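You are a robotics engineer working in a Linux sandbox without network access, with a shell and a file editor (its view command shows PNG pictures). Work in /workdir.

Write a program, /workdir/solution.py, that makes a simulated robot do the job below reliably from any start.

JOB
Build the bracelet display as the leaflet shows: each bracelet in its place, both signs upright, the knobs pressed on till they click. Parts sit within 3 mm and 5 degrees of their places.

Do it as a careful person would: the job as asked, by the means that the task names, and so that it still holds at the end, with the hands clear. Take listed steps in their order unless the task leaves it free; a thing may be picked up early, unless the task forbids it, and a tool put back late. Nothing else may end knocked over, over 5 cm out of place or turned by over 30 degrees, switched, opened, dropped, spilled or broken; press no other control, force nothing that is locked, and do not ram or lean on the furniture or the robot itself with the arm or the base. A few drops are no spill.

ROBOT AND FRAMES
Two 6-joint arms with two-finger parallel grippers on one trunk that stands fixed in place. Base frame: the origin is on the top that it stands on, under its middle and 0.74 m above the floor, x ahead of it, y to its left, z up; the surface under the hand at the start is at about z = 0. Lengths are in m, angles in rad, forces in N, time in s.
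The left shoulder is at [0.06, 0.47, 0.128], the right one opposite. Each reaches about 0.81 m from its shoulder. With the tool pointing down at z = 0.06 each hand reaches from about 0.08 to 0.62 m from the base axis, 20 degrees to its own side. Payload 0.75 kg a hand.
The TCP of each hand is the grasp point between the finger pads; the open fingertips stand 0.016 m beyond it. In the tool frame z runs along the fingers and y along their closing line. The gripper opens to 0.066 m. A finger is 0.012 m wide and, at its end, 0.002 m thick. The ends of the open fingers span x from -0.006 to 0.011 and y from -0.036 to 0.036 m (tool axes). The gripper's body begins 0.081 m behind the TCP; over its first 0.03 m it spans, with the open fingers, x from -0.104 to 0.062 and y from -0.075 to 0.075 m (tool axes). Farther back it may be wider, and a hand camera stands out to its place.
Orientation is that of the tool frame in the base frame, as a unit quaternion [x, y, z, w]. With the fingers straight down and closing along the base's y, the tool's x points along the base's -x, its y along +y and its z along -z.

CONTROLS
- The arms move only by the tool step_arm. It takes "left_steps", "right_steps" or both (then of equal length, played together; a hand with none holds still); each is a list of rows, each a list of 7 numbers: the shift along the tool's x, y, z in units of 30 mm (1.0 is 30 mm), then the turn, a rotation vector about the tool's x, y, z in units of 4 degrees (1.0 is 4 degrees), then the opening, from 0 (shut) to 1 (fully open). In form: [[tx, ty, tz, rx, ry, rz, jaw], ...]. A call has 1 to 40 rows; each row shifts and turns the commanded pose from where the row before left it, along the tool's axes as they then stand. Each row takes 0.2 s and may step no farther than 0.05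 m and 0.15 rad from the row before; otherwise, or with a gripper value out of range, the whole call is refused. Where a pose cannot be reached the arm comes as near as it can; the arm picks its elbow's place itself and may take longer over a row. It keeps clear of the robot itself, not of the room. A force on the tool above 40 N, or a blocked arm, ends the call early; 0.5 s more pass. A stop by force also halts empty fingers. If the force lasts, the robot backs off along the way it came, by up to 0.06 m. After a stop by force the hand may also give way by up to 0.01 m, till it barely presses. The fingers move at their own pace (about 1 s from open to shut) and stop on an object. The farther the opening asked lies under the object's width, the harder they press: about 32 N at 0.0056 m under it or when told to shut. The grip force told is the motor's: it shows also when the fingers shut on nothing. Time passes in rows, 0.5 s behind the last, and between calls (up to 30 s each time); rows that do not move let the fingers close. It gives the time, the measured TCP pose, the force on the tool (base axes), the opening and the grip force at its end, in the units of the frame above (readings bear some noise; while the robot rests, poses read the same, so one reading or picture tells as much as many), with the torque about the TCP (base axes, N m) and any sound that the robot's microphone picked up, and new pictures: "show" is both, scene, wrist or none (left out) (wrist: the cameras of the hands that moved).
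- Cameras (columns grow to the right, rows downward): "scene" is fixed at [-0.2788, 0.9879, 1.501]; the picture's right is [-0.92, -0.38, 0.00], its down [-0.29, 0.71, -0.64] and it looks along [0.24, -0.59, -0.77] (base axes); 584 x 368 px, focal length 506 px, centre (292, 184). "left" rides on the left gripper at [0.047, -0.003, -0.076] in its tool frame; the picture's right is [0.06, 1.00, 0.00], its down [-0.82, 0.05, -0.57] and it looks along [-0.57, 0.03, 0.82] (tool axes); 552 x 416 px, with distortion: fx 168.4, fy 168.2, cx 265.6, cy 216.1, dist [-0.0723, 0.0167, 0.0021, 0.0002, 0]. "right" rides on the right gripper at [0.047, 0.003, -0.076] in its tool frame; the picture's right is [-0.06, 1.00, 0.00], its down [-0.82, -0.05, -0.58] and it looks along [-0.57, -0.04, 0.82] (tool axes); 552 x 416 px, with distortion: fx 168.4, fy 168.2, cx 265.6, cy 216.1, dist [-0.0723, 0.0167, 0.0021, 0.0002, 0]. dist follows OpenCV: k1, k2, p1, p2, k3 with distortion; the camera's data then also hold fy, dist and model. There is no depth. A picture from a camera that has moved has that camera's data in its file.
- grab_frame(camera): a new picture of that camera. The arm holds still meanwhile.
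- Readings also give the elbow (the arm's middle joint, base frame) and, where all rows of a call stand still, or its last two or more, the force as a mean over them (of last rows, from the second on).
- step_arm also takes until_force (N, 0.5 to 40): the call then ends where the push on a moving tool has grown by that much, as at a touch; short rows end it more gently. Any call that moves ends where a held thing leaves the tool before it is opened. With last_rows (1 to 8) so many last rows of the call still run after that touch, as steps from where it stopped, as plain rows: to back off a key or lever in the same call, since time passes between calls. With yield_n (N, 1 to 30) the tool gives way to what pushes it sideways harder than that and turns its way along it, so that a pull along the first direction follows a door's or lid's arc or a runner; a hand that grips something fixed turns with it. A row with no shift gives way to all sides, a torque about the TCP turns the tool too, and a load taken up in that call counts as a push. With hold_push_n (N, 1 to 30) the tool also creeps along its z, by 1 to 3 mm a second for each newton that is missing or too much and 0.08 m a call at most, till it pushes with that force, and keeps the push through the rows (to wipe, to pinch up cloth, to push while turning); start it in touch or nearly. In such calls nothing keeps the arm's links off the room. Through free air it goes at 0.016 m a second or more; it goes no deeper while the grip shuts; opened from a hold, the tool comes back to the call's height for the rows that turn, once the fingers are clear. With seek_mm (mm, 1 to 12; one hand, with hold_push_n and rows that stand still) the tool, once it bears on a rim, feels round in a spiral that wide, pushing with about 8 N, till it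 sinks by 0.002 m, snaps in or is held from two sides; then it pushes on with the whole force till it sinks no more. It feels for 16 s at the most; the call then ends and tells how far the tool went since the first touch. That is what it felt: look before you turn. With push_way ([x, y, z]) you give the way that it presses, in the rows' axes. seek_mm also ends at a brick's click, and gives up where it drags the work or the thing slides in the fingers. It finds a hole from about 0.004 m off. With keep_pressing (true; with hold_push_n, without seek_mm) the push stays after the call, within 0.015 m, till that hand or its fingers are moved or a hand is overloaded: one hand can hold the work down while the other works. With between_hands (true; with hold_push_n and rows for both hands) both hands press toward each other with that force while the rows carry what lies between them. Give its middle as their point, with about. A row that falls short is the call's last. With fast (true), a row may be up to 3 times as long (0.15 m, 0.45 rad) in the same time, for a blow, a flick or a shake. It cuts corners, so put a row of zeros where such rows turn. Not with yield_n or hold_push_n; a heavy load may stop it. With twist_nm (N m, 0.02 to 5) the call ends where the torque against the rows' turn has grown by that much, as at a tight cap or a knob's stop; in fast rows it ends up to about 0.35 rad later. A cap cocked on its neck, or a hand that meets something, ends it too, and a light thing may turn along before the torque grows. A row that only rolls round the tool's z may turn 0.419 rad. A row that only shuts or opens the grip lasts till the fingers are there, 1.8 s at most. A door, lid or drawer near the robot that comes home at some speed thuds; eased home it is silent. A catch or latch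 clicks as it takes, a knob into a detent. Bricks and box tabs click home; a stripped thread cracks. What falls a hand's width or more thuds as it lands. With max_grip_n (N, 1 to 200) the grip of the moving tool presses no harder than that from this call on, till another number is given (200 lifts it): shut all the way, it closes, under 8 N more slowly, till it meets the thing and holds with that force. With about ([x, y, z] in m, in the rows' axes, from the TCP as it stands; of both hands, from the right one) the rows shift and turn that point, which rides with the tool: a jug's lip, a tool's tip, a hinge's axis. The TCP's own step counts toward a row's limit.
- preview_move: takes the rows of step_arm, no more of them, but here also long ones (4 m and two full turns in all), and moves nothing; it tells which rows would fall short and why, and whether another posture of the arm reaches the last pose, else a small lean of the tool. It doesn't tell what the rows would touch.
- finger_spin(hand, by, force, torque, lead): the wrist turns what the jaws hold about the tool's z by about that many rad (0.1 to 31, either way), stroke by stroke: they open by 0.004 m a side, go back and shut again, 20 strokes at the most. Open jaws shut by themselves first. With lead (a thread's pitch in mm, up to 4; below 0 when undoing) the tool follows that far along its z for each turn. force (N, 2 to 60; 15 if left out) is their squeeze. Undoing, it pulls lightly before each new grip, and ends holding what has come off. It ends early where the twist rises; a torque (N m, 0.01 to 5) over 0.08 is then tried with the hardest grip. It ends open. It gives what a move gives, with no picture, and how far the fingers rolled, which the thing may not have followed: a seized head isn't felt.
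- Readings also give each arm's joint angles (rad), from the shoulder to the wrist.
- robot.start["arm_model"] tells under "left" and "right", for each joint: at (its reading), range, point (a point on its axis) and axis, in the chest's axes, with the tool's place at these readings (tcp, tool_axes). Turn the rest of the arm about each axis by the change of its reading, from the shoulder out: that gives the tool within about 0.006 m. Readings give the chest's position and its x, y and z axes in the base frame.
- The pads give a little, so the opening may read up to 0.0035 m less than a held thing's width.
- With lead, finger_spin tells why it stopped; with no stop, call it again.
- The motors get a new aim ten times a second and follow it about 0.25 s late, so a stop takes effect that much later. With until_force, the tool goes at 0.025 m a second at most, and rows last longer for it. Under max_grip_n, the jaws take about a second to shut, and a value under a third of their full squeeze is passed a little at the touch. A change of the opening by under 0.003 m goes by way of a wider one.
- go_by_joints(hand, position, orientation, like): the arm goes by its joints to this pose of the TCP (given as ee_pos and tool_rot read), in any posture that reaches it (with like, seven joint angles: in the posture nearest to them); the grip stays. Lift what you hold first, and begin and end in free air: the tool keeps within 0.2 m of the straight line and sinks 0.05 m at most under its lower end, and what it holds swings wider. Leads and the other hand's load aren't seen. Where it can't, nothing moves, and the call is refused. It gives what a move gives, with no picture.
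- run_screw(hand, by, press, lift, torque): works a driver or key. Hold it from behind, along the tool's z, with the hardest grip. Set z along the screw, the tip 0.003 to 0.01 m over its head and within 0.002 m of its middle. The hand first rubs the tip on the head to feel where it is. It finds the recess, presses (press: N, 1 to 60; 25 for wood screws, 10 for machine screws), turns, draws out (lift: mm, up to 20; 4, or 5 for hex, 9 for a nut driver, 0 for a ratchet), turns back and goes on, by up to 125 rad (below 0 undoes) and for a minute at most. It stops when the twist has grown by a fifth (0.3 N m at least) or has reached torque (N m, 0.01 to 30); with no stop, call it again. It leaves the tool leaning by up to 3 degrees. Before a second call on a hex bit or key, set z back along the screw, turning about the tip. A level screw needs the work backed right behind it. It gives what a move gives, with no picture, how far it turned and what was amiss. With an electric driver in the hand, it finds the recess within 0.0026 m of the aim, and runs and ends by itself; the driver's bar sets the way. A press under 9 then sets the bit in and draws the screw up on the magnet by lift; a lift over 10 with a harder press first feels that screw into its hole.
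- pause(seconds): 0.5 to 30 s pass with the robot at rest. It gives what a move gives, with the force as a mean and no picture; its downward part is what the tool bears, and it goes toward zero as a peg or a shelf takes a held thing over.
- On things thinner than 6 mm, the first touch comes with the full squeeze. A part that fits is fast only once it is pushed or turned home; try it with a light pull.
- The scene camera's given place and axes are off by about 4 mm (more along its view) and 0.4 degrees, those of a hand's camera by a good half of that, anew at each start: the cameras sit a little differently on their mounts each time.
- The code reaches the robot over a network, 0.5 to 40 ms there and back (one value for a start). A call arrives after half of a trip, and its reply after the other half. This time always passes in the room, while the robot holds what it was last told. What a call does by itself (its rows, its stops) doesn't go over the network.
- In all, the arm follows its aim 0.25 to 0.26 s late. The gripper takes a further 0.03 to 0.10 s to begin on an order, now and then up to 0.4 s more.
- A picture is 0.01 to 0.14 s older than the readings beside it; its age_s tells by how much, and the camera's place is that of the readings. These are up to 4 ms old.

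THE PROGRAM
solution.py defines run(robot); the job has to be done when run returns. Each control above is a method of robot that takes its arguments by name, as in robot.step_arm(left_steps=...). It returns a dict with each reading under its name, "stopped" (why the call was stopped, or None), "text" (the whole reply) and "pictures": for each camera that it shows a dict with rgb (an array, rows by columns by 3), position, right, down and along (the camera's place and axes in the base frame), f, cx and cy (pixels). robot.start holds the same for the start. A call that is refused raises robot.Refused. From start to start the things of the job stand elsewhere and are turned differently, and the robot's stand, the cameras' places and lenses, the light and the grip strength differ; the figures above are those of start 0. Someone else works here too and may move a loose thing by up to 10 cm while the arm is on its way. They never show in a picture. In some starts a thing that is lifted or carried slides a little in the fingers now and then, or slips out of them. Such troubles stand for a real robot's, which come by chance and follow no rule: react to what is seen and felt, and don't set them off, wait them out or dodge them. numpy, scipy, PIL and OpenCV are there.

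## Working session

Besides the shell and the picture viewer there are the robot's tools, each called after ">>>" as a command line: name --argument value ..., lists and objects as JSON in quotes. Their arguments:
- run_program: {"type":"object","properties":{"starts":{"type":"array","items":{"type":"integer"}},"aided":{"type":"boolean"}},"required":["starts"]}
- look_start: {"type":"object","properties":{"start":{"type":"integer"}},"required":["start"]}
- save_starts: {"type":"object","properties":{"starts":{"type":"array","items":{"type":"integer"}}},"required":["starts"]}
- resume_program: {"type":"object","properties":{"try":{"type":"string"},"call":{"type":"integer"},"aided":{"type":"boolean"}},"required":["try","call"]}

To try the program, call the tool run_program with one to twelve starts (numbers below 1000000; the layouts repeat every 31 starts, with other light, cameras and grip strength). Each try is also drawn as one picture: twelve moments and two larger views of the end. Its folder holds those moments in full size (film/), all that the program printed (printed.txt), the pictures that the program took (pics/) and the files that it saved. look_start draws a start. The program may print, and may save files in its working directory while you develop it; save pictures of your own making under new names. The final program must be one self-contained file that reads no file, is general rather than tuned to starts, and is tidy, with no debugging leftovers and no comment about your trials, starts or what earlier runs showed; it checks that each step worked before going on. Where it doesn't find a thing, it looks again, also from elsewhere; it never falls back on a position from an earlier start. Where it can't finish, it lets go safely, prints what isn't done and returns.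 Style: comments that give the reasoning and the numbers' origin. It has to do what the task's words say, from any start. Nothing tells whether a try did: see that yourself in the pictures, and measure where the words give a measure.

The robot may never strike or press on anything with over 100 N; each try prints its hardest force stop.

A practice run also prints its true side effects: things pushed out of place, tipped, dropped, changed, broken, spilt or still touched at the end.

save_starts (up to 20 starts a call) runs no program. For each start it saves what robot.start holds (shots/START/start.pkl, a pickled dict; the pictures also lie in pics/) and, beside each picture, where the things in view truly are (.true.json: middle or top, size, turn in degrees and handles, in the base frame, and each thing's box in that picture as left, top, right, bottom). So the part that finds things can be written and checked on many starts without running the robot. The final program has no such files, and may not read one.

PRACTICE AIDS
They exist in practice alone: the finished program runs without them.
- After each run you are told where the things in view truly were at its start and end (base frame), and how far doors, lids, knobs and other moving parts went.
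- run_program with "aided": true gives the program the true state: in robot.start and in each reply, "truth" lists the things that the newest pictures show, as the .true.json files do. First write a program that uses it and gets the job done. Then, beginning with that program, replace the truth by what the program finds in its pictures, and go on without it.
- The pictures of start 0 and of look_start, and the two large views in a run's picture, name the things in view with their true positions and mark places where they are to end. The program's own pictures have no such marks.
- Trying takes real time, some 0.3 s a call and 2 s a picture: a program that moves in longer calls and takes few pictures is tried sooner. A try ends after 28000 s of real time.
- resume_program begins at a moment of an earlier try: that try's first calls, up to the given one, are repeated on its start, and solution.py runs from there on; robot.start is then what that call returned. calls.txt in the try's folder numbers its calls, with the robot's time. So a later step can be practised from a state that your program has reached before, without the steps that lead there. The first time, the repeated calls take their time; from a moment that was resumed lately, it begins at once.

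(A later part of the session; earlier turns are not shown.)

```bash
cd /workdir && cat src/25_parts.py
```

```text
# ------------------------------------------------------------------ the parts (mm; measured in pictures)

WALNUT = Paint([(-1.7, -0.55), (0.07, 0.45), (-0.08, 0.4)])
BEECH = Paint([(-0.9, -0.1), (0.12, 0.35), (0.25, 0.6)])
BRASS = Paint([(-1.3, -0.2), (0.12, 0.3), (0.65, 1.5)], fringe=1.0)      # at its rim it mirrors what is behind it
BLACK = Paint([(-3, -1.0), (-0.15, 0.1), (-0.3, 0.1)])
CREAM = Paint([(-0.8, 0.4), (0.0, 0.15), (0.02, 0.25)])
TABLE = Paint([(-0.5, 0.5), (-0.06, 0.06), (-0.12, 0.1)])
CORDS = {"purple": Paint([(-1.8, -0.5), (0.12, 0.4), (-0.8, -0.33)]), "teal": Paint([(-1.8, -0.6), (-1.1, -0.35), (-0.7, -0.2)]),
         "pink": Paint([(-1.3, -0.2), (0.45, 0.9), (-0.12, 0.06)]), "yellow": Paint([(-1.5, -0.4), (0.05, 0.2), (0.6, 1.5)]),
         "grey": Paint([(-1.2, -0.6), (-0.09, 0), (-0.2, -0.03)], rough=True),
         "white": Paint([(-0.4, 0.1), (-0.06, 0.02), (-0.1, 0.02)], rough=True)}


def rectangle(length, width, band=0, middle=0):
    """A stencil's area: a rectangle, or a band round it."""
    def area(x, y):
        beyond = np.maximum(np.abs(x - middle) - length / 2, np.abs(y) - width / 2)
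        return (beyond > 0) & (beyond < band) if band else beyond < 0
    return area


def annuli(*bounds):
    return lambda x, y: np.any([(np.hypot(x, y) >= inner) & (np.hypot(x, y) < outer) for inner, outer in bounds], axis=0)


class Solid:
    """A block or a round post to keep clear of, as it stands in its thing's axes."""

    def __init__(self, low, high, length=0, width=0, radius=0, x=0, y=0, lean=0):
        self.pose = turn(1, lean) @ shift(x * MM, y * MM, (low + high) / 2 * MM)
        self.half, self.radius = np.array([length, width, high - low]) / 2 * MM, radius * MM
        ends = (low - high) / 2, (high - low) / 2
        self.hull = apply(self.pose, lathe([(radius, z) for z in ends], 12) if radius else
                          box((-length / 2, length / 2), (-width / 2, width / 2), ends))

    def distance(self, pose, points):
        beyond = np.abs(apply(inverse(pose @ self.pose), points)) - self.half
        x, y, z = beyond[..., 0], beyond[..., 1], beyond[..., 2]
        side = np.hypot(np.maximum(x, 0), np.maximum(y, 0)) + np.minimum(np.maximum(x, y), 0) - self.radius
        return np.hypot(np.maximum(side, 0), np.maximum(z, 0)) + np.minimum(np.maximum(side, z), 0)

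    def balls(self):
        """Balls (x, y, z, radius) that fill it, well enough."""
        half = self.half + [self.radius, self.radius, 0]
        radius = max(half.min(), 6 * MM)
        axes = [np.linspace(-reach, reach, int(np.ceil(1.3 * reach / radius)) + 1) for reach in np.maximum(half - radius, 0)]
        centres = apply(self.pose, np.array(list(itertools.product(*axes))))
        return np.c_[centres, np.full(len(centres), radius)]


# Spreads for Fit: a thing that is where it should be; one that lies flat somewhere near; one that may lie anyhow.
SNUG = [1.5 * MM, 1.5 * MM, 0.5 * MM, 0.003, 0.003, 0.02]
LEVEL = [10 * MM, 10 * MM, 0.7 * MM, 0.004, 0.004, 0.15]
LOOSE = [10 * MM] * 3 + [0.15] * 3


def plainest(fits):
    """Of fits with more and more freedom, a freer one counts only if it explains clearly more of the outline."""
    for rank, fit in enumerate(fits):
        fit.support -= 0.07 * rank
    return max(fits, key=lambda fit: fit.support)


class Thing:
    """Something on the table. Its origin is the middle of its underside; its pose is None while it is not known."""

    yaws = [0.0]
    spreads = [LEVEL]

    def __init__(self, name):
        self.name, self.pose, self.mounted = name, None, False
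        self.last_seen = None      # where to begin looking for it

    def hull(self):
        return [solid.hull for solid in self.solids]

    def patterns(self):
        """What to search for: stencils, and the yaws at which they are tried."""
        return [(self.stencils, self.yaws)]

    def guesses(self, pose):
        """The ways it may lie where the stencils have found it."""
        return [pose]

    def measure(self, views, pose, others, reach, spreads=None):
        """The pose within the reach (m) that fits the pictures best, and its support."""
        distance = min(np.linalg.norm(view.pose[:3, 3] - pose[:3, 3]) for view in views)
< truncated lines 157-272 >
...e's rails end at 31 mm
                over = solid.distance(other.pose, points * [1, 1, 0] + (top - 5 * MM) * UP) < -3 * MM
                ground = np.maximum(ground, top * over)
        lifts = np.c_[(points - middle)[:, :2], np.ones(len(points))]      # of each point, by the slopes and the middle's rise
        x, y, z = linprog([0, 0, 1], -lifts, points[:, 2] - ground, bounds=[(-0.7, 0.7)] * 2 + [(0, None)]).x
        return nudged(shift(*middle), np.array([0, 0, z, y, -x, 0])) @ shift(*-middle) @ pose

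    def rise(self, grip):
        """How far the hand rises from the grasp: till the fingertips are 25 mm over the part, and till it is off its seat."""
        over = self.bounds()[1][2] + 25 * MM - apply(self.pose, grip.height * UP)[2]
        return max(over, self.on_base() * (self.depth + 20 * MM))

    def in_place(self, base):
        """Whether it is within the task's 3 mm and 5 degrees. After its first two fittings, the room that is left for
        the measure's error is given up bit by bit."""
        share = np.interp(self.times_fitted, [2, 5], [self.share, 1])
        off, ways = inverse(base @ self.place) @ self.pose, len(self.turns)
        askew = wrap(heading(off) * ways) / ways if ways < len(YAWS) else 0
        return np.linalg.norm(off[:3, 3]) < share * 3 * MM and np.hypot(tilt(off), askew) < share * 5 * DEG

    def measure_held(self, view, held, others, lifted):
        """Its pose in the tool's axes. One picture hardly tells its distance; but before it is lifted its height is known, and
        afterwards it can only slide down or up between the pads, and swivel."""
        x, _, z = view.tool[2, :3]
        plumb = view.tool @ shift(*TIP) @ turn(1, np.arctan2(x, z))
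        spread = [0.4 * MM, 0.3 * MM, 3 * MM, 0.01, 0.08, 0.01] if lifted else [1.5 * MM, 0.5 * MM, 0.5 * MM, 0.01, 0.02, 0.02]
        fit = Fit(self, view.tool @ held, [view], spread, 14 if lifted else 8, plumb)
        return inverse(view.tool) @ fit.pose if fit.support > 0.4 else held


class Roll(Part):
    grips = [Grip(50, 36, 58, lean=(24, 24))]      # leaning, the camera sees past it to the peg
    paint = BEECH
    faces = [([lathe([(18, 0), (18, 69), (12.3, 76)]), lathe([(4.9, 76), (4.9, 86.3)], 16),
               lathe([(3.4, 86), (3.4, 95), (1.5, 97)], 16)], BEECH)]
    stencils = [(z, annuli((0, 15)), annuli((24, 36))) for z in (10, 35, 60)]
    solids = [Solid(0, 75, radius=18), Solid(0, 97, radius=5)]
    falls = [shift(-38 * MM, 0, 18 * MM) @ turn(1, np.pi / 2)]
    tipping = [Grip(40, 36, opening, leans=TIPPING, beyond=4) for opening in (60, 44)]
    # In slices as high as a bracelet, since only those above a bracelet can hide it.
    HULL = [lathe([(18, z), (18, z + 18)]) for z in (0, 18, 36)] + [lathe([(18, 54), (18, 69), (12.3, 76)])] + faces[0][0][1:]

    def __init__(self, peg):
        super().__init__("display roll", peg, 22)

    def hull(self):
        return self.HULL

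    def patterns(self):
        on_side = [(18, rectangle(66, 30), rectangle(115, 50, 12))], YAWS[:12]
        return super().patterns() + [on_side] * (self.taken_from is not None)

    def guesses(self, pose):
        return [pose] + [pose @ turn(2, yaw) @ self.falls[0] for yaw in (0, np.pi) if self.taken_from is not None]


class Bracelet(Part):
    """x points to its knot."""

    # From outside, where the open fingers barely pass, and not on the knot; or, to get it out of a corner, by its cord.
    # There the inner finger's back would come down on the cord if it leant by more than 24 degrees.
    grips = [Grip(4, 62, 66, within=45, back=22),
             *(Grip(6, 8, 26, within=60, leans=range(-24, 25, 12), aside=aside) for aside in (27, -27))]
    grips[0].dislike[::2] += 2      # to the pads it has twelve corners, one at the knot; held by two of them it may turn
    turns = [0]
    stencils = [(9, annuli((24, 30)), annuli((0, 14), (40, 48)))]
    solids = [Solid(0, 18, radius=32), Solid(3, 15, radius=6, x=33)]
    HULL = hoop([(22, 0), (22, 18), (33, 18), (33, 0)], 12) + [solids[1].hull]

    def __init__(self, colour, peg, layer, knot):
        low = 18 * layer
        super().__init__(colour + " bracelet", peg @ flat(0, 0, (180 + knot) * DEG, low * MM), 97 - low)
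        self.paint, self.braid = CORDS[colour], None
        self.share = (0.45, 0.55, 0.7)[layer]      # the lower ones may yet be dragged by a millimetre when the next is set right
        self.faces = [(RING, self.paint)]

    def hull(self):
        return self.HULL

    def measure(self, views, pose, others, reach, spreads=None):
        found, clearness = fit_ring(views, pose, self.paint, others, reach)
        # On the display its knot is half hidden among others: a small turn is the measure's error, a large one a mistake.
        if pose[2, 3] > 15 * MM and not 7 * DEG < abs(heading(inverse(pose) @ found)) < 25 * DEG:
            found[:3, :3] = pose[:3, :3]
        if spreads in (self.spreads, self.seated_spreads):      # these looks are from above
            found = fit_waves(views, found, others)
        circle = apply(found, lathe([(27, 9), (27, 15)], 60))
        shade = 0 if spreads is None else 1      # in a search it has to be told from the others; later the hand's shadow is on it
        matches = np.concatenate([view.read(self.paint.map(view, shade), pixels[view.shows(pixels, view.covered(others), circle[:, 2])])
                                  for view in views for pixels in [view.project(circle)]] + [[0]])
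        # Only its better lit half tells its colour. Shadows on the bare table are up to 0.55 clear, bracelets 0.85 or more.
        return found, np.mean(matches[matches >= np.median(matches)]) * np.clip((clearness - 0.5) / 0.35, 0, 1)

    def measure_held(self, view, held, others, lifted):
        """From so near its outline is too ragged to go by; its pattern tells how it has slid."""
        if lifted:
            slid, likeness = self.braid.follow(view, others)
            held = slid if likeness > 0.4 else held
        self.braid = Braid(view, held, others)
        return held


class Bar(Part):
    """x runs along it. It is held by the rails on its top, so that the fingers stay clear of whatever it lies on. They open
    less than it is wide, and go right down to its top: the rails are only 11 mm high, and it may slide by 8."""

    PLACE, SLOT = (flat(14 * MM, 0, np.pi / 2, z * MM) for z in (100, 110))
    grips, turns = [Grip(8.5, 13, 23, within=0, lean=(0, 17))], [0, 12]
    paint = WALNUT
    faces = [([box((-82.5, 82.5), y, (0, 7.7)) for y in ((-14.1, -6), (6, 14.1))] + [box((-39, 39), (-6.7, 6.7), (7, 18.7))]
              + [box(x, (-7, 7), (0, 7.7)) for x in ((-82.5, -68), (-56, 56), (68, 82.5))]
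              + [piece + [x * MM, 0, 0] for x in (-62, 62) for piece in hoop([(5.5, 0), (5.5, 7.7), (9, 7.7), (9, 0)], 10)], WALNUT)]
    stencils, yaws = [(12, rectangle(156, 22), rectangle(175, 40, 12))], np.arange(0, 180, 4) * DEG
    solids = [Solid(0, 8, 165, 28.4), Solid(0, 19, 78, 13.4)]
    spreads = [LOOSE]
    astray = 2.2 * MM      # it catches on the pins' steps, and there it has only so much play

    def __init__(self):
        super().__init__("top bar", self.PLACE, 19)

    def guesses(self, pose):
        """It may lie flat, or lean on its rest along its length or across."""
        return [pose @ shift(z=7 * MM) @ turn(0, roll * DEG) @ turn(1, pitch * DEG)
                for roll, pitch in ((0, 0), (0, 10), (0, -10), (30, 0), (-30, 0))]


class Underside(Thing):
    """The flat side of a knob, with its hole. It may be anything from dark to glaring."""

    paint = Paint([(-2, 0.6), (0, 0.3), (0.3, 1.6)])
    faces = [([lathe([(11, 0), (11, 0.1)])], paint), ([lathe([(3.6, 0), (3.6, 0.1)], 16)], Paint([(-3, -1), (0, 0.4), (0.2, 1.6)]))]


class Knob(Part):
    grips = [Grip(4, 22, 40, lean=(-24, 24))]      # at this lean the camera is straight above it
    paint, home = BRASS, 4 * MM
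    faces = [([lathe([(11, 0), (11, 14), (9, 18), (6.3, 21)])], BRASS)]
    stencils = [(10, annuli((0, 9)), annuli((17, 26)))]
    solids = [Solid(0, 21, radius=11)]
    falls = [shift(-10 * MM, 0, 11 * MM) @ turn(1, np.pi / 2), shift(z=21 * MM) @ turn(1, np.pi)]
    tipping = [Grip(7, 22, opening, leans=TIPPING, beyond=3) for opening in (44, 30)]

    def __init__(self, peg):
        super().__init__("brass knob", peg @ shift(z=88 * MM), 9)

    def hull(self):
        return self.faces[0][0]

    def guesses(self, pose):
        fallen = [turn(2, yaw) @ self.falls[0] for yaw in YAWS[::2]] + self.falls[1:]
        return [pose] + [pose @ way for way in fallen if self.taken_from is not None]

    def measure(self, views, pose, others, reach, spreads=None):
        """On its head, its dome mirrors the table and fades from sight. But then its hole shows, darker than the face by 0.85
        or more; a dome's middle is never darker by 0.3. It may lean by 22 degrees, on a facet of its dome."""
        if tilt(pose) < 120 * DEG:
            return super().measure(views, pose, others, reach, spreads)
        pose, _ = Underside(self.name).measure(views, pose, others, reach, [LEVEL, LOOSE] if len(views) > 1 else spreads)
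        circles = apply(pose, lathe([(7, 0), (1.8, 0)], 12)).reshape(2, 12, 3)
        face, hole = np.mean([view.colour(sample(view.rgb, view.project(circles)))[..., 0] for view in views], (0, 2))
        return pose, min(face - hole, 1)

    def in_place(self, base):
        """Only its click tells that it is on."""
        return self.mounted

    def measure_held(self, view, held, others, lifted):
        """Its rim fades into what is behind it, but the middle of its yellow is sure. A later slide doesn't show from above."""
        around, pose = grid([-16 * MM] * 2, [16.1 * MM] * 2, 0.5 * MM), view.tool @ held
        for _ in range(0 if lifted or self.fallen() else 3):
            yellow = view.colour(sample(view.rgb, view.project(apply(pose, 10 * MM * UP) + around)))[..., 2]
            pose = shift(*np.average(around, (0, 1), np.clip(yellow - 0.35, 1e-6, 0.3))) @ pose
        return inverse(view.tool) @ pose


class Sign(Part):
    """It stands upright, with x along its width. Both of its sides are printed. It is held by its edges, if the fingers
    open that far, or by its faces."""

    turns = [0, 12]
    home = 5.5 * MM      # a slot's rails are 9 mm high, the stops at its ends 6 mm
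    spreads = [[3 * MM, 3 * MM, 0.7 * MM, 0.005, 0.005, 0.05], LOOSE]
    seated_spreads = [[2 * MM, 0.7 * MM, 0.7 * MM, 0.01, 0.003, 0.01]]

    def __init__(self, name, place, length, height, paint, slots):
        super().__init__(name, place, 9)
        self.paint, self.slots, self.slots_in_turn = paint, slots, itertools.cycle([*slots, place, None])
        self.grips = [Grip(height - 20, length, length + 12, 90, 0)] * (length < 53) + [Grip(height - 18, 3, 18, within=0)]
        self.faces = [([box((-length / 2, length / 2), (-1.5, 1.5), (0, height))], paint)]
        self.solids, self.size = [Solid(0, height, length, 3)], np.array([length, height]) * MM
        self.middle = shift(z=(height / 2 + 3) * MM)      # of what a slot's rails leave in sight
        self.lettering = None                             # as it is seen in the holder

    def face(self, pose, margin=0):
        """Rows of points, half a millimetre apart, on its printed part and a margin round that."""
        half = self.size / 2 - 7 * MM + margin
        return apply(pose, grid(-half, half, 0.5 * MM)[..., [0, 2, 1]])

    def read(self, view, middle, margin=0):
        """The fine light and dark of its face, in the order of reading; and whether that is along x (1) or against it (-1)."""
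        way = int(np.sign(apply(inverse(middle), view.pose[:3, 3])[1]))
        bright = view.colour(sample(view.rgb, view.project(self.face(middle, margin))))[:, ::way, 0]
        return cv2.GaussianBlur(bright, (0, 0), 2) - cv2.GaussianBlur(bright, (0, 0), 6), way

    def find_lettering(self, view, level):
        """Where its lettering shows near this pose: the correlation, the slant, and how far it is off along x."""
        margin, found = np.array([12, 7]) * MM, []
        for slant in np.arange(-10, 11) * DEG:
            face, way = self.read(view, level @ self.middle @ turn(1, slant), margin)
            _, likeness, _, (column, _) = cv2.minMaxLoc(cv2.matchTemplate(face, self.lettering, cv2.TM_CCOEFF_NORMED))
            found.append((likeness, slant, way * (column * 0.5 * MM - margin[0])))
        return max(found)

    def measure(self, views, pose, others, reach, spreads=None):
        """Once it has been handled, it may have a corner on a slot's stop, which slants it by 5 degrees or more; and it may lean on
        a rail by 4 to 7. An empty slot has edges too, but there the lettering correlates by under 0.45, on the sign by over 0.7."""
        if len(views) == 1 or self.taken_from is None:
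            pose, support = super().measure(views, pose, others, reach, spreads)
            if len(views) > 1:      # the first of two is of its face
                self.lettering, _ = self.read(views[0], pose @ self.middle)
            return pose, support
        half = self.size[0] / 2
        level = flat(*pose[:2, 3], heading(pose), pose[2, 3] - abs(pose[2, 0]) * half)
        likeness, slant, off = self.find_lettering(views[0], level)
        slant *= abs(slant) > 2.5 * DEG
        pose = level @ shift(off, 0, abs(slant) * half) @ self.middle @ turn(1, slant) @ inverse(self.middle)
        fits = [Thing.measure(self, views, pose @ turn(0, lean * DEG), others, reach, spreads) + (lean,) for lean in (0, 6, -6)]
        pose, support, _ = max(fits, key=lambda fit: fit[1] - 0.007 * abs(fit[2]))
        return pose, min(likeness, support + 0.1)      # against the table, half of its outline may fade away

    def in_place(self, base):
        """Level in its slot, it is between the stops, which leave it 1 mm of play. If it leans, its top is over 3 mm aside."""
        off = inverse(base @ self.place) @ self.pose
        return abs(off[2, 0]) < 3 * DEG and abs(apply(off, self.size[1] * UP)[1]) < 2.7 * MM

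    def measure_held(self, view, held, others, lifted):
        """Seen edge-on, a false edge would pass for a slide or a turn. A real slide is felt in the slot."""
        return held if lifted else super().measure_held(view, held, others, lifted)


def parts_in_order():
    """The leaflet's steps 2 to 8. Its knots point to the front, turned by so many degrees to the right."""
    left, right = Base.PEGS
    return [Roll(left), Roll(right),
            Bracelet("purple", left, 0, 25), Bracelet("teal", right, 0, -25),
            Bracelet("pink", left, 1, 0), Bracelet("yellow", right, 1, 0),
            Bracelet("white", left, 2, -25), Bracelet("grey", right, 2, 25),
            Bar(), Knob(left), Knob(right),
            Sign("price sign", flat(-44.5 * MM, 0, np.pi / 2, 22 * MM), 50, 40, CREAM, [Bar.SLOT]),
            Sign("header sign", Bar.SLOT, 70, 50, BLACK, [])]
```

```bash
cd /workdir && sed -n 80,215p src/25_parts.py
```

```text
    def patterns(self):
        """What to search for: stencils, and the yaws at which they are tried."""
        return [(self.stencils, self.yaws)]

    def guesses(self, pose):
        """The ways it may lie where the stencils have found it."""
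        return [pose]

    def measure(self, views, pose, others, reach, spreads=None):
        """The pose within the reach (m) that fits the pictures best, and its support."""
        distance = min(np.linalg.norm(view.pose[:3, 3] - pose[:3, 3]) for view in views)
        reach = min(16, reach * views[0].focal[0] / distance)
        axes = flat(*pose[:2, 3], heading(pose), pose[2, 3])
        fit = plainest([Fit(self, pose, views, spread, reach, axes, others) for spread in spreads or self.spreads])
        return fit.pose, fit.support * min(1, fit.shown / 15)

    def recognise(self, views, place, others):
        """Of the ways in which it may lie at this place, the one that fits the pictures best: its pose and support."""
        return max((self.measure(views, guess, others, 12 * MM) for guess in self.guesses(place)), key=lambda fit: fit[1])

    def lose(self):
        if self.pose is not None:
            self.pose, self.last_seen = None, self.pose[:3, 3] * [1, 1, 0]


class Base(Thing):
    """x points to its back; the price slot is at its front."""

    PEGS = [shift(14 * MM, side * 62 * MM, 22 * MM) for side in (1, -1)]      # left and right, as seen from the front
    paint = WALNUT
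    faces = [([rounded_box((-60, 60), (-115, 115), (1, 21.2), 3.2)], WALNUT)] + [
        ([apply(peg, lathe([(6, -1), (6, 20), (3.9, 22)], 16))], BEECH) for peg in PEGS]
    stencils, yaws = [(15, rectangle(112, 222), rectangle(130, 240, 20))], np.arange(0, 180, 6) * DEG
    solids = [Solid(0, 22, 120, 230), Solid(0, 31, 14, 59, x=-44.5)] + [Solid(0, 44, radius=6, x=14, y=y) for y in (62, -62)]

    def guesses(self, pose):
        return [pose, pose @ turn(2, np.pi)]


class Leaflet(Thing):
    """The tent card, which leans back. Its origin lies under its dark print of the display from above."""

    LEAN = 26 * DEG
    paint = WALNUT
    faces = [([apply(turn(1, LEAN), box((0, 0.1), (-65.5, 65.5), (13, 81)))], WALNUT)]
    stencils = [(z, rectangle(6, 125, middle=0.49 * z), lambda x, y, z=z: (np.abs(x - 0.49 * z) < 4) & (np.abs(np.abs(y) - 80) < 10))
                for z in (18, 30, 67)] + [(z, lambda x, y: x > np.inf, rectangle(6, 125, middle=0.49 * z)) for z in (3, 82)]
    yaws = np.arange(-30, 31, 6) * DEG
    solids = [Solid(0, 297, 60, 420, x=30, y=103, lean=LEAN), Solid(0, 150, 100, 420, x=143, y=103)]


class Holder(Thing):
    """The stand in which the two signs come, 30 mm to either side of its middle."""

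    SLOTS = {"header sign": shift(0, 30 * MM, 10 * MM), "price sign": shift(0, -30 * MM, 10 * MM)}
    paint = Paint([(-1.3, -0.4), (0.08, 0.3), (0.05, 0.4)])
    faces = [([box((-42, 42), (-45, 45), (0, 7))], paint), ([box((-35, 35), (28.5, 31.5), (10, 60))], BLACK)]
    stencils, yaws = [(7, rectangle(78, 84), rectangle(92, 98, 15))], np.arange(0, 180, 10) * DEG
    solids = [Solid(0, 19, 84, 90)]

    def guesses(self, pose):
        return [pose @ turn(2, k * np.pi / 2) for k in range(4)]


YAWS = np.arange(24) * 15 * DEG


class Grip:
    """A way to hold a part (mm and degrees), at each of the YAWS and leans: the height of the fingertips, the width between
    them, and how far they open.

    within: how far the hand's yaw may be from the given one, or its opposite. lean: the best, and the scale.
    aside: off the part's middle, along the closing line. beyond: past its middle, the way the fingers point.
    back: the open fingers go down and up this far behind.
    """

    def __init__(self, height, width, opening, yaw=0, within=90, lean=(0, 35), leans=range(-36, 49, 12), aside=0, beyond=0, back=0):
        self.height, self.width, self.opening, self.back = height * MM, width * MM, opening * MM, back * MM
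        self.leans, self.pinch = np.array(leans), width < 5      # what is that thin swivels between the pads
        tips = flat(0, 0, YAWS[:, None], self.height) @ shift(np.sign(leans) * beyond * MM, aside * MM)
        self.grasps, self.approaches = (tips @ shift(-behind) @ turn(1, np.pi - self.leans * DEG) @ shift(*-TIP)
                                        for behind in (0, self.back))
        askew = np.abs(wrap(2 * (YAWS[:, None] - yaw * DEG))) / 2 / DEG
        self.dislike = np.where(askew < within + 1, ((self.leans - lean[0]) / lean[1]) ** 2, np.inf)


# On the table the hand can lean from -39 degrees (its housing) to 51 (its camera): just a quarter turn. These are its leans to
# the axis of a fallen part: two for standing it up, two for laying it down if it is on its head, the rest for carrying it as it is.
TIPPING = [-39, 51, -129, 141, -65, 65, -90, 90, -165, 165]


class Part(Thing):
    """A thing that is to be mounted. place: its pose in the base's axes. depth: how far it goes down into or over what takes it."""

    seated_spreads = [SNUG, LOOSE]
    turns = range(24)      # by which steps of 15 degrees it may be turned in its place
    share = 0.7            # of the task's allowance, which it may use up at first
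    home = 6.5 * MM        # at this height over its seat it is past the last edge at which it may catch
    astray = 4 * MM        # how far beside its way in it may come to rest
    slots = None           # if it can't stand on the table: where on the base it may be set down on its way
    falls = []             # if it can be stood up again: its poses over the origin when it is on its side, and on its head

    def __init__(self, name, place, depth):
        super().__init__(name)
        self.place, self.depth = place, depth * MM
        self.taken_from, self.times_fitted = None, 0
        self.failed = []      # the grasps with which something went wrong

    def bounds(self):
        points = apply(self.pose, np.vstack(self.hull()))
        return points.min(0), points.max(0)

    def on_base(self):
        return self.bounds()[0][2] > 15 * MM

    def fallen(self):
        return tilt(self.pose) > 60 * DEG

    def propped(self, pose, others):
        """The pose tipped up until the part is clear of the low things that it reaches over, with its middle as low as can be.
        An overlap of under 3 mm may be the measure's error."""
        middle = np.mean(apply(pose, np.vstack(self.hull())), 0)
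        points = middle + np.mgrid[-84:85:3, -84:85:3, -18:19:3].reshape(3, -1).T * MM
        points = points[np.min([solid.distance(pose, points) for solid in self.solids], 0) < 0]
        ground = np.zeros(len(points))
        for other, solid in ((other, solid) for other in others for solid in other.solids):
            if (top := apply(other.pose, solid.hull)[:, 2].max()) < 35 * MM:      # the base's rails end at 31 mm
                over = solid.distance(other.pose, points * [1, 1, 0] + (top - 5 * MM) * UP) < -3 * MM
                ground = np.maximum(ground, top * over)
        lifts = np.c_[(points - middle)[:, :2], np.ones(len(points))]      # of each point, by the slopes and the middle's rise
        x, y, z = linprog([0, 0, 1], -lifts, points[:, 2] - ground, bounds=[(-0.7, 0.7)] * 2 + [(0, None)]).x
        return nudged(shift(*middle), np.array([0, 0, z, y, -x, 0])) @ shift(*-middle) @ pose

    def rise(self, grip):
        """How far the hand rises from the grasp: till the fingertips are 25 mm over the part, and till it is off its seat."""
        over = self.bounds()[1][2] + 25 * MM - apply(self.pose, grip.height * UP)[2]
```

```bash
cd /workdir && cat src/70_job.py
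```

```text
# ------------------------------------------------------------------ the job

class Job(Eyes):
    """Mounts one part after the other."""

    ATTEMPTS = 24      # a knob that has dropped and lies askew may take a dozen looks and carries

    def see_base(self, views):
        """Measure the base anew, with the rolls and the bar on it: it may have been shifted, and the calibration is a millimetre or
        two out in some postures. The last picture sets its pose; the cameras of the others are put right by it."""
        others = self.world.known(self.base)
        riders = [part for part in self.parts if part.mounted and isinstance(part, (Roll, Bar))]
        level = flat(*self.base.pose[:2, 3], heading(self.base.pose))
        spread = [5 * MM, 5 * MM, 2 * MM, 0.005, 0.005, 0.02]
        fits = [(view, Fit(self.base, level, [view], spread, 18, others=others, riders=riders)) for view in views]
        fits = [(view, fit.pose) for view, fit in fits if fit.support > 0.6 and fit.shown > 20]
        if fits:
            self.locate(self.base, fits[-1][1])
        for view, pose in fits:
            view.pose, view.covers = self.base.pose @ inverse(pose) @ view.pose, {}
        return bool(fits)

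    def chase_base(self, arm):
        """Look round for the base, which isn't where it was; from high enough to be clear of the display, wherever that is."""
        before, self.base.last_seen = self.base.pose, self.base.pose[:3, 3]
        found = self.look_around(self.base, arm, 0.22)
        if self.base.pose[:3, 0] @ before[:3, 0] < 0:      # with its pegs covered it looks the same both ways round
            self.locate(self.base, self.base.pose @ turn(2, np.pi))
        return found

    def seat(self, part):
        """The place or the spare slot on the base in which the part is, if any."""
        for seat in [part.place, *(part.slots or [])]:
            if np.linalg.norm((self.base.pose @ seat - part.pose)[:3, 3]) < 15 * MM:
                return seat

    def see_part(self, part, views, reach, spreads, enough=0.5):
        """Measure a part that isn't held. Gives the step from where it was thought to be."""
        pose, support = part.measure(views, part.pose, self.world.known(part), reach, spreads)
        # From afar a knob looks much the same however it lies, and so does the bar, flat or rolled; a wrong way fits under 0.9.
        if support < 0.9 and isinstance(part, (Knob, Bar)) and spreads is part.spreads:
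            place = flat(*apply(pose, 10 * MM * UP)[:2], heading(pose), 22 * MM * part.on_base())
            pose, support = max((pose, support), part.recognise(views, place, self.world.known(part)), key=lambda fit: fit[1])
        if support < enough:
            part.lose()
            raise Interrupted("it isn't where it was")
        change, part.pose = difference(pose, part.pose), pose
        return change

    def see_held(self, move, lifted=True):
        """Check that the part is still in the fingers, and measure how it sits there."""
        arm, part = move.arm, move.arm.part
        if not self.holds(move):
            raise Interrupted("it isn't in the fingers")
        view = arm.look()
        arm.held = part.measure_held(view, arm.held, self.world.known(part), lifted)
        part.pose = view.tool @ arm.held
        return view

    @staticmethod
    def holds(move):
        """The pads give by up to 3.5 mm; shut on nothing, the opening reads under 0.5 mm."""
        return move.arm.part is not None and abs(move.arm.opening - move.grip.width) < 5 * MM and move.arm.opening > 0.7 * MM

    def examine(self, part, move):
        """Measure the part from two sides. False if it lies otherwise than the move was planned for."""
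        arm, grip, point, seated = move.arm, move.grip, part.pose[:3, 3], self.seat(part) is not None
        hover = shift(z=part.rise(grip)) @ part.pose @ move.approach
        if isinstance(part, Sign):      # its height and tilt show only in its face
            facing = min(wrap(heading(part.pose) - self.bearing(arm, point) + np.array([0.5, -0.5]) * np.pi) / DEG, key=abs)
            bearings = facing + np.array([0, 20, -20, 180, 160, 200])
            corners = part.face(part.pose @ part.middle)[[0, 0, -1, -1], [0, -1, 0, -1]]
            poses = [self.vantage(arm, point + 0.02 * UP, bearings, 40, [0, 45, -45, 90, -90], shown=corners), hover]
        elif not isinstance(part, Bracelet):
            sides = hover @ shift(0, np.array([-60, 60, -35, 35]) * MM, -30 * MM)
            costs = self.world.cost(arm, sides, grip.opening) + [0, 0, 1, 1]
            poses = [sides[costs.argmin()] if costs.min() < np.inf else None, hover]
        elif seated:      # the roll hides its far half
            poses = [self.vantage(arm, point, side * np.array([70, 45, 20]), 20, side * np.array([70, 115, 25]), 0.14)
                     for side in (1, -1)]
        else:             # straight from above its knot shows best, and an error in the camera's height does no harm
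            poses = [self.vantage(arm, point, 0, 0, [0, 45, -45, 90, -90])]
        views = [view for pose in poses for view in self.look_from(arm, pose)] or self.look_from(arm, hover)
        if len(views) < (2 if isinstance(part, Sign) else 1):
            raise Interrupted("no clear view of it")
        if seated and not self.see_base(views) and self.chase_base(arm):
            return False
        change = self.see_part(part, views, 6 * MM if seated else 12 * MM, part.seated_spreads if seated else part.spreads)
        part.mounted = seated and part.in_place(self.base.pose)
        return np.linalg.norm(change[:3]) < 15 * MM and np.linalg.norm(change[3:]) < 12 * DEG

    def take(self, part, move):
        """Go down round the part, and shut the fingers on it."""
        arm, grip, pose = move.arm, move.grip, part.pose
        rise = part.rise(grip)
        self.travel(arm, shift(z=rise) @ pose @ move.approach)
        arm.settle(shift(z=rise - 18 * MM) @ pose @ move.approach)
        # A last look tells whether things have stayed put; the grasp goes by the better measure from before.
        view = arm.look()
        if part.on_base():
            self.see_base([view])
            pose = part.pose
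        else:      # across the view, postures differ by up to 4.5 mm in where they show a thing
            change = self.see_part(part, [view], 10 * MM, [SNUG], 0.3)
            if np.linalg.norm(np.cross(change[:3], unit(pose[:3, 3] - view.pose[:3, 3]))) > 5.5 * MM:
                raise Interrupted("it has been moved")
        part.pose = part.taken_from = pose
        for stop in (move.approach, move.grasp) if grip.back else (move.grasp,):
            arm.follow(arm.line(pose @ stop, 6 * MM))
            if (arm.tool() - pose @ stop)[2, 3] > 5 * MM or np.linalg.norm(arm.settle(pose @ stop)) > 5 * MM:
                raise Interrupted("the fingers are held up")
        held = inverse(arm.tool()) @ pose
        held[1, 3] -= apply(held @ move.grasp, TIP)[1]      # the fingers centre it
        arm.grip(0)
        arm.part, arm.held = part, held
        self.see_held(move, lifted=False)

    def lower(self, arm, goal, height, step=5 * MM):
        """Take the held part to this height over the goal."""
        arm.follow(arm.line(shift(z=height) @ goal @ inverse(arm.held), step))

    def steady(self, arm, goal, height):
        arm.settle(shift(z=height) @ goal @ inverse(arm.held), arm.held[:3, 3])

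    @staticmethod
    def height(arm, goal):
        return (arm.tool() @ arm.held - goal)[2, 3]

    def feel_down(self, arm, goal):
        """Lower the part 5 mm at a time, so that it never presses hard, however it has slid in the fingers. Where it stays
        behind, lift it off, as friction would hold it, and try beside that spot, in a sunflower's spiral, and a little turned."""
        part = arm.part
        while (height := self.height(arm, goal)) > part.home:
            for k in range(16):
                x, y = part.astray * np.sqrt(k / 15) * np.array([np.cos(2.4 * k), np.sin(2.4 * k)])
                heights = height + np.array([3, 3, -1, -5] if k else [-5]) * MM
                arm.follow(arm.solve(goal @ flat(x, y, np.sin(1.7 * k) * DEG, heights) @ inverse(arm.held))[0])
                if self.height(arm, goal) < max(height - 2.5 * MM, part.home):
                    break
            else:
                return False
        return True

    def insert(self, move):
        """Lower the held part into its place; False if it doesn't go home."""
        slid = move.final and move.grip.pinch
        arm, part, goal = move.arm, move.arm.part, self.base.pose @ move.goal @ shift(-2.5 * MM * slid)
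        self.steady(arm, goal, part.depth + 4 * MM)
        if isinstance(part, Bracelet):
            self.lower(arm, goal, 14 * MM, 6 * MM)
            if self.height(arm, goal) > 22 * MM:      # it has caught on the roll
                return False
            self.centre(move)
            return True
        home = self.feel_down(arm, goal)
        if isinstance(part, Knob):
            return self.click(arm, goal)
        if slid:
            self.slide(move, shift(z=max(self.height(arm, goal) - 2.5 * MM, 1.5 * MM)) @ goal, goal[:3, 0])
        elif home:
            self.lower(arm, goal, 0)
        return home or isinstance(part, Sign)      # a slot can't be missed: that sign has slid down in the fingers, and is in

    @staticmethod
    def slide(move, pose, way):
        """Slide a sign from this pose along its slot, off the stop behind it and up against the other. Let go there, it drops in.

        A pinched sign swivels where a corner meets a stop, so that can't be felt. That is why it is always aimed 2.5 mm over
        one stop and then slid; the swivel takes its foot 3 mm farther.
        """
        arm = move.arm
        tool = shift(*7 * MM * way[:2]) @ pose @ inverse(arm.held)
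        arm.follow(arm.line(tool, 2 * MM), still=1)
        if move.grip.pinch:      # in dropping it may come to lean on a rail: a second pinch sets it upright
            arm.grip(8 * MM)
            arm.settle(tool)
            arm.grip(0)

    def centre(self, move):
        """Bring a bracelet round its roll to just over its place. If it touched, it would drag those below along; and it
        may hang up to 6 mm lower than it seems."""
        self.see_held(move)
        self.steady(move.arm, self.base.pose @ move.goal, 6.5 * MM)

    @staticmethod
    def click(arm, goal):
        """Press the knob harder and harder until it is heard to snap on; that takes about 10 N."""
        for force in (0, 4, 8, 12, 16, 20):
            arm.press(goal @ inverse(arm.held), force)
            if any("snap" in sound or "click" in sound for sound in arm.heard):
                arm.part.mounted = True
                arm.press(arm.tool(), 0)
                return True
        return False

    def release(self, move, goal):
        """Let go of the part, which is now at the goal, and rise clear of it."""
        arm, part = move.arm, move.arm.part
        tool = arm.tool()
        arm.part, part.pose = None, goal
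        arm.grip(move.grip.opening)
        back = tool @ inverse(move.grasp) @ move.approach
        if move.grip.back:
            arm.follow(arm.line(shift(z=5 * MM) @ back, 6 * MM))
        arm.follow(arm.line(shift(z=part.rise(move.grip)) @ back, 10 * MM))

    def set_down(self, move, goal):
        """Put the held part down on the table, or back where it was."""
        arm = move.arm
        clear = 20 * MM + (goal[2, 3] > 5 * MM) * arm.part.depth
        self.travel(arm, shift(z=clear) @ goal @ inverse(arm.held))
        self.see_held(move)
        self.steady(arm, goal, clear - 10 * MM)
        self.lower(arm, goal, 0)
        self.release(move, goal)

    def deliver(self, move):
        """Carry the held part to its place and fit it, with the base and the part in one picture."""
        arm, part = move.arm, move.arm.part
        searched = False
        for _ in range(4):
            self.travel(arm, shift(z=part.depth + 20 * MM) @ self.base.pose @ move.goal @ inverse(arm.held))
            if self.see_base([self.see_held(move)]) or searched:
                arm.heard.clear()
                if self.insert(move):
                    return self.release(move, self.base.pose @ move.goal)
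                self.lower(arm, self.base.pose @ move.goal, part.depth + 20 * MM)
                if isinstance(part, Knob):      # it may have tilted in the fingers, which its round outline wouldn't show
                    break
            else:
                searched = self.chase_base(arm)
        raise Interrupted("it doesn't go into its place")

    def carry(self, part, move):
        """Take the held part to the move's goal. If it is only to be set right, a bracelet stays round its roll, and a sign
        that slants stays in its slot."""
        arm, nearly = move.arm, move.final and self.seat(part) is part.place
        off = difference(part.pose, self.base.pose @ part.place)
        if nearly and isinstance(part, Bracelet) and np.linalg.norm(off[3:]) < 20 * DEG:
            self.lower(arm, part.pose, 10 * MM)
            self.centre(move)
            return self.release(move, self.base.pose @ move.goal)
        if nearly and isinstance(part, Sign) and abs(part.pose[2, 0]) > 3 * DEG:
            self.slide(move, part.pose, -np.sign(part.pose[2, 0]) * part.pose[:3, 0])
            return self.release(move, self.base.pose @ move.goal)
        self.lower(arm, part.pose, part.rise(move.grip), 8 * MM)
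        self.see_held(move)
        if move.fitted:
            self.deliver(move)
        else:
            self.set_down(move, move.goal)

    def recover(self, move):
        """After trouble: put back what is still held, or failing that on a free spot, and get the hand clear."""
        arm, part = move.arm, move.arm.part
        for attempt in range(6):
            try:
                if self.holds(move):
                    goal = part.taken_from
                    for spot in self.world.free_spots(part, count=attempt - 1):
                        goal = shift(*(spot - goal[:2, 3]), -apply(goal, np.vstack(part.hull()))[:, 2].min()) @ goal
                    arm.rise(30 * MM)
                    self.set_down(move, goal)
                elif arm.part is not None:
                    arm.part, part.pose = None, arm.tool() @ arm.held
                    place = self.base.pose @ part.place
                    if np.linalg.norm((part.pose - place)[:2, 3]) < 15 * MM:      # it may have dropped into its place
                        part.pose = place
                    else:
                        part.lose()
                arm.grip(max(move.grip.opening, arm.opening))
                return arm.rise(max(0.14 - apply(arm.tool(), TIP)[2], 30 * MM))
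            except Interrupted as trouble:
                print(f"  and then: {trouble}")
        raise Interrupted(f"the {arm.side} hand doesn't get clear")

    def seek(self, part):
        """Find a part that is not known or has been lost. A sign is too thin to be searched for, but it can only stand in a
        slot: once it has been handled, those of the display are tried in turn with that of the holder."""
        handled = part.taken_from is not None
        if isinstance(part, Sign) and handled and (slot := next(part.slots_in_turn)) is not None:
            part.pose = self.base.pose @ slot
        elif not self.look_for(self.holder if isinstance(part, Sign) else part):
            if not handled:
                raise Interrupted(f"the {part.name} is not to be found")
            part.pose = self.base.pose @ part.place      # it isn't on the table, so it may have dropped into its place

    def mount(self, part):
        """Go on until the part is seen in its place; after any trouble, begin again from how things lie then."""
        for _ in range(self.ATTEMPTS):
            if part.pose is None:
                self.seek(part)
            if part.fallen() and not part.falls:
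                raise Interrupted(f"the {part.name} has fallen over")
            move = plan(self.world, part, self.base.pose)
            if move.cost == np.inf:
                print(f"{part.name}: no grasp is in reach and clear")
                part.lose()
                continue
            try:
                self.clear_way(move.arm)
                move.arm.grip(move.grip.opening)
                move.arm.command_known = False      # over a thousand rows, the sum of them drifts by 3 mm
                if self.examine(part, move) and not part.mounted:
                    self.take(part, move)
                    self.carry(part, move)
                    if move.final and not part.mounted:
                        part.times_fitted += 1
                        self.examine(part, move)
            except Interrupted as trouble:
                print(f"{part.name}: {trouble}")
                if part.pose is not None:
                    part.failed.append(((move.arm, move.grip), move.index))
                self.recover(move)
            if part.mounted:
                return
        raise Interrupted(f"the {part.name} won't go into its place")

    def finish(self):
        """Park the hands. What one of them still holds is first lowered till it rests on something, and let go."""
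        for arm in self.arms:
            if arm.part is not None:
                arm.part.pose = arm.tool() @ arm.held
                with contextlib.suppress(Interrupted):      # a stop by force is as good as arriving
                    arm.follow(arm.line(shift(z=-arm.part.bounds()[0][2]) @ arm.tool(), 8 * MM), until_force=15)
                arm.grip(FULL_OPENING)
                arm.part = None
                arm.rise(0.1)
        self.clear_way()

    def share_out(self):
        """Of two parts that are alike, the one farther left goes to the place farther left."""
        for a, b in itertools.combinations(self.parts, 2):
            if a.name == b.name and a.pose is not None and b.pose is not None:
                if (a.pose[1, 3] > b.pose[1, 3]) != ((self.base.pose @ a.place)[1, 3] > (self.base.pose @ b.place)[1, 3]):
                    a.pose, b.pose = b.pose, a.pose


def run(robot):
    job = Job(robot)
    try:
        job.begin()
        job.share_out()
        for part in job.parts:
            job.mount(part)
    except Interrupted as trouble:
        print(f"Giving up: {trouble}.")
    try:
        job.finish()
    except Interrupted as trouble:
        print(f"The hands could not be parked: {trouble}.")
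    missing = [part.name for part in job.parts if not part.mounted]
    print("Not done: " + ", ".join(missing) if missing else "The display is built.")
```

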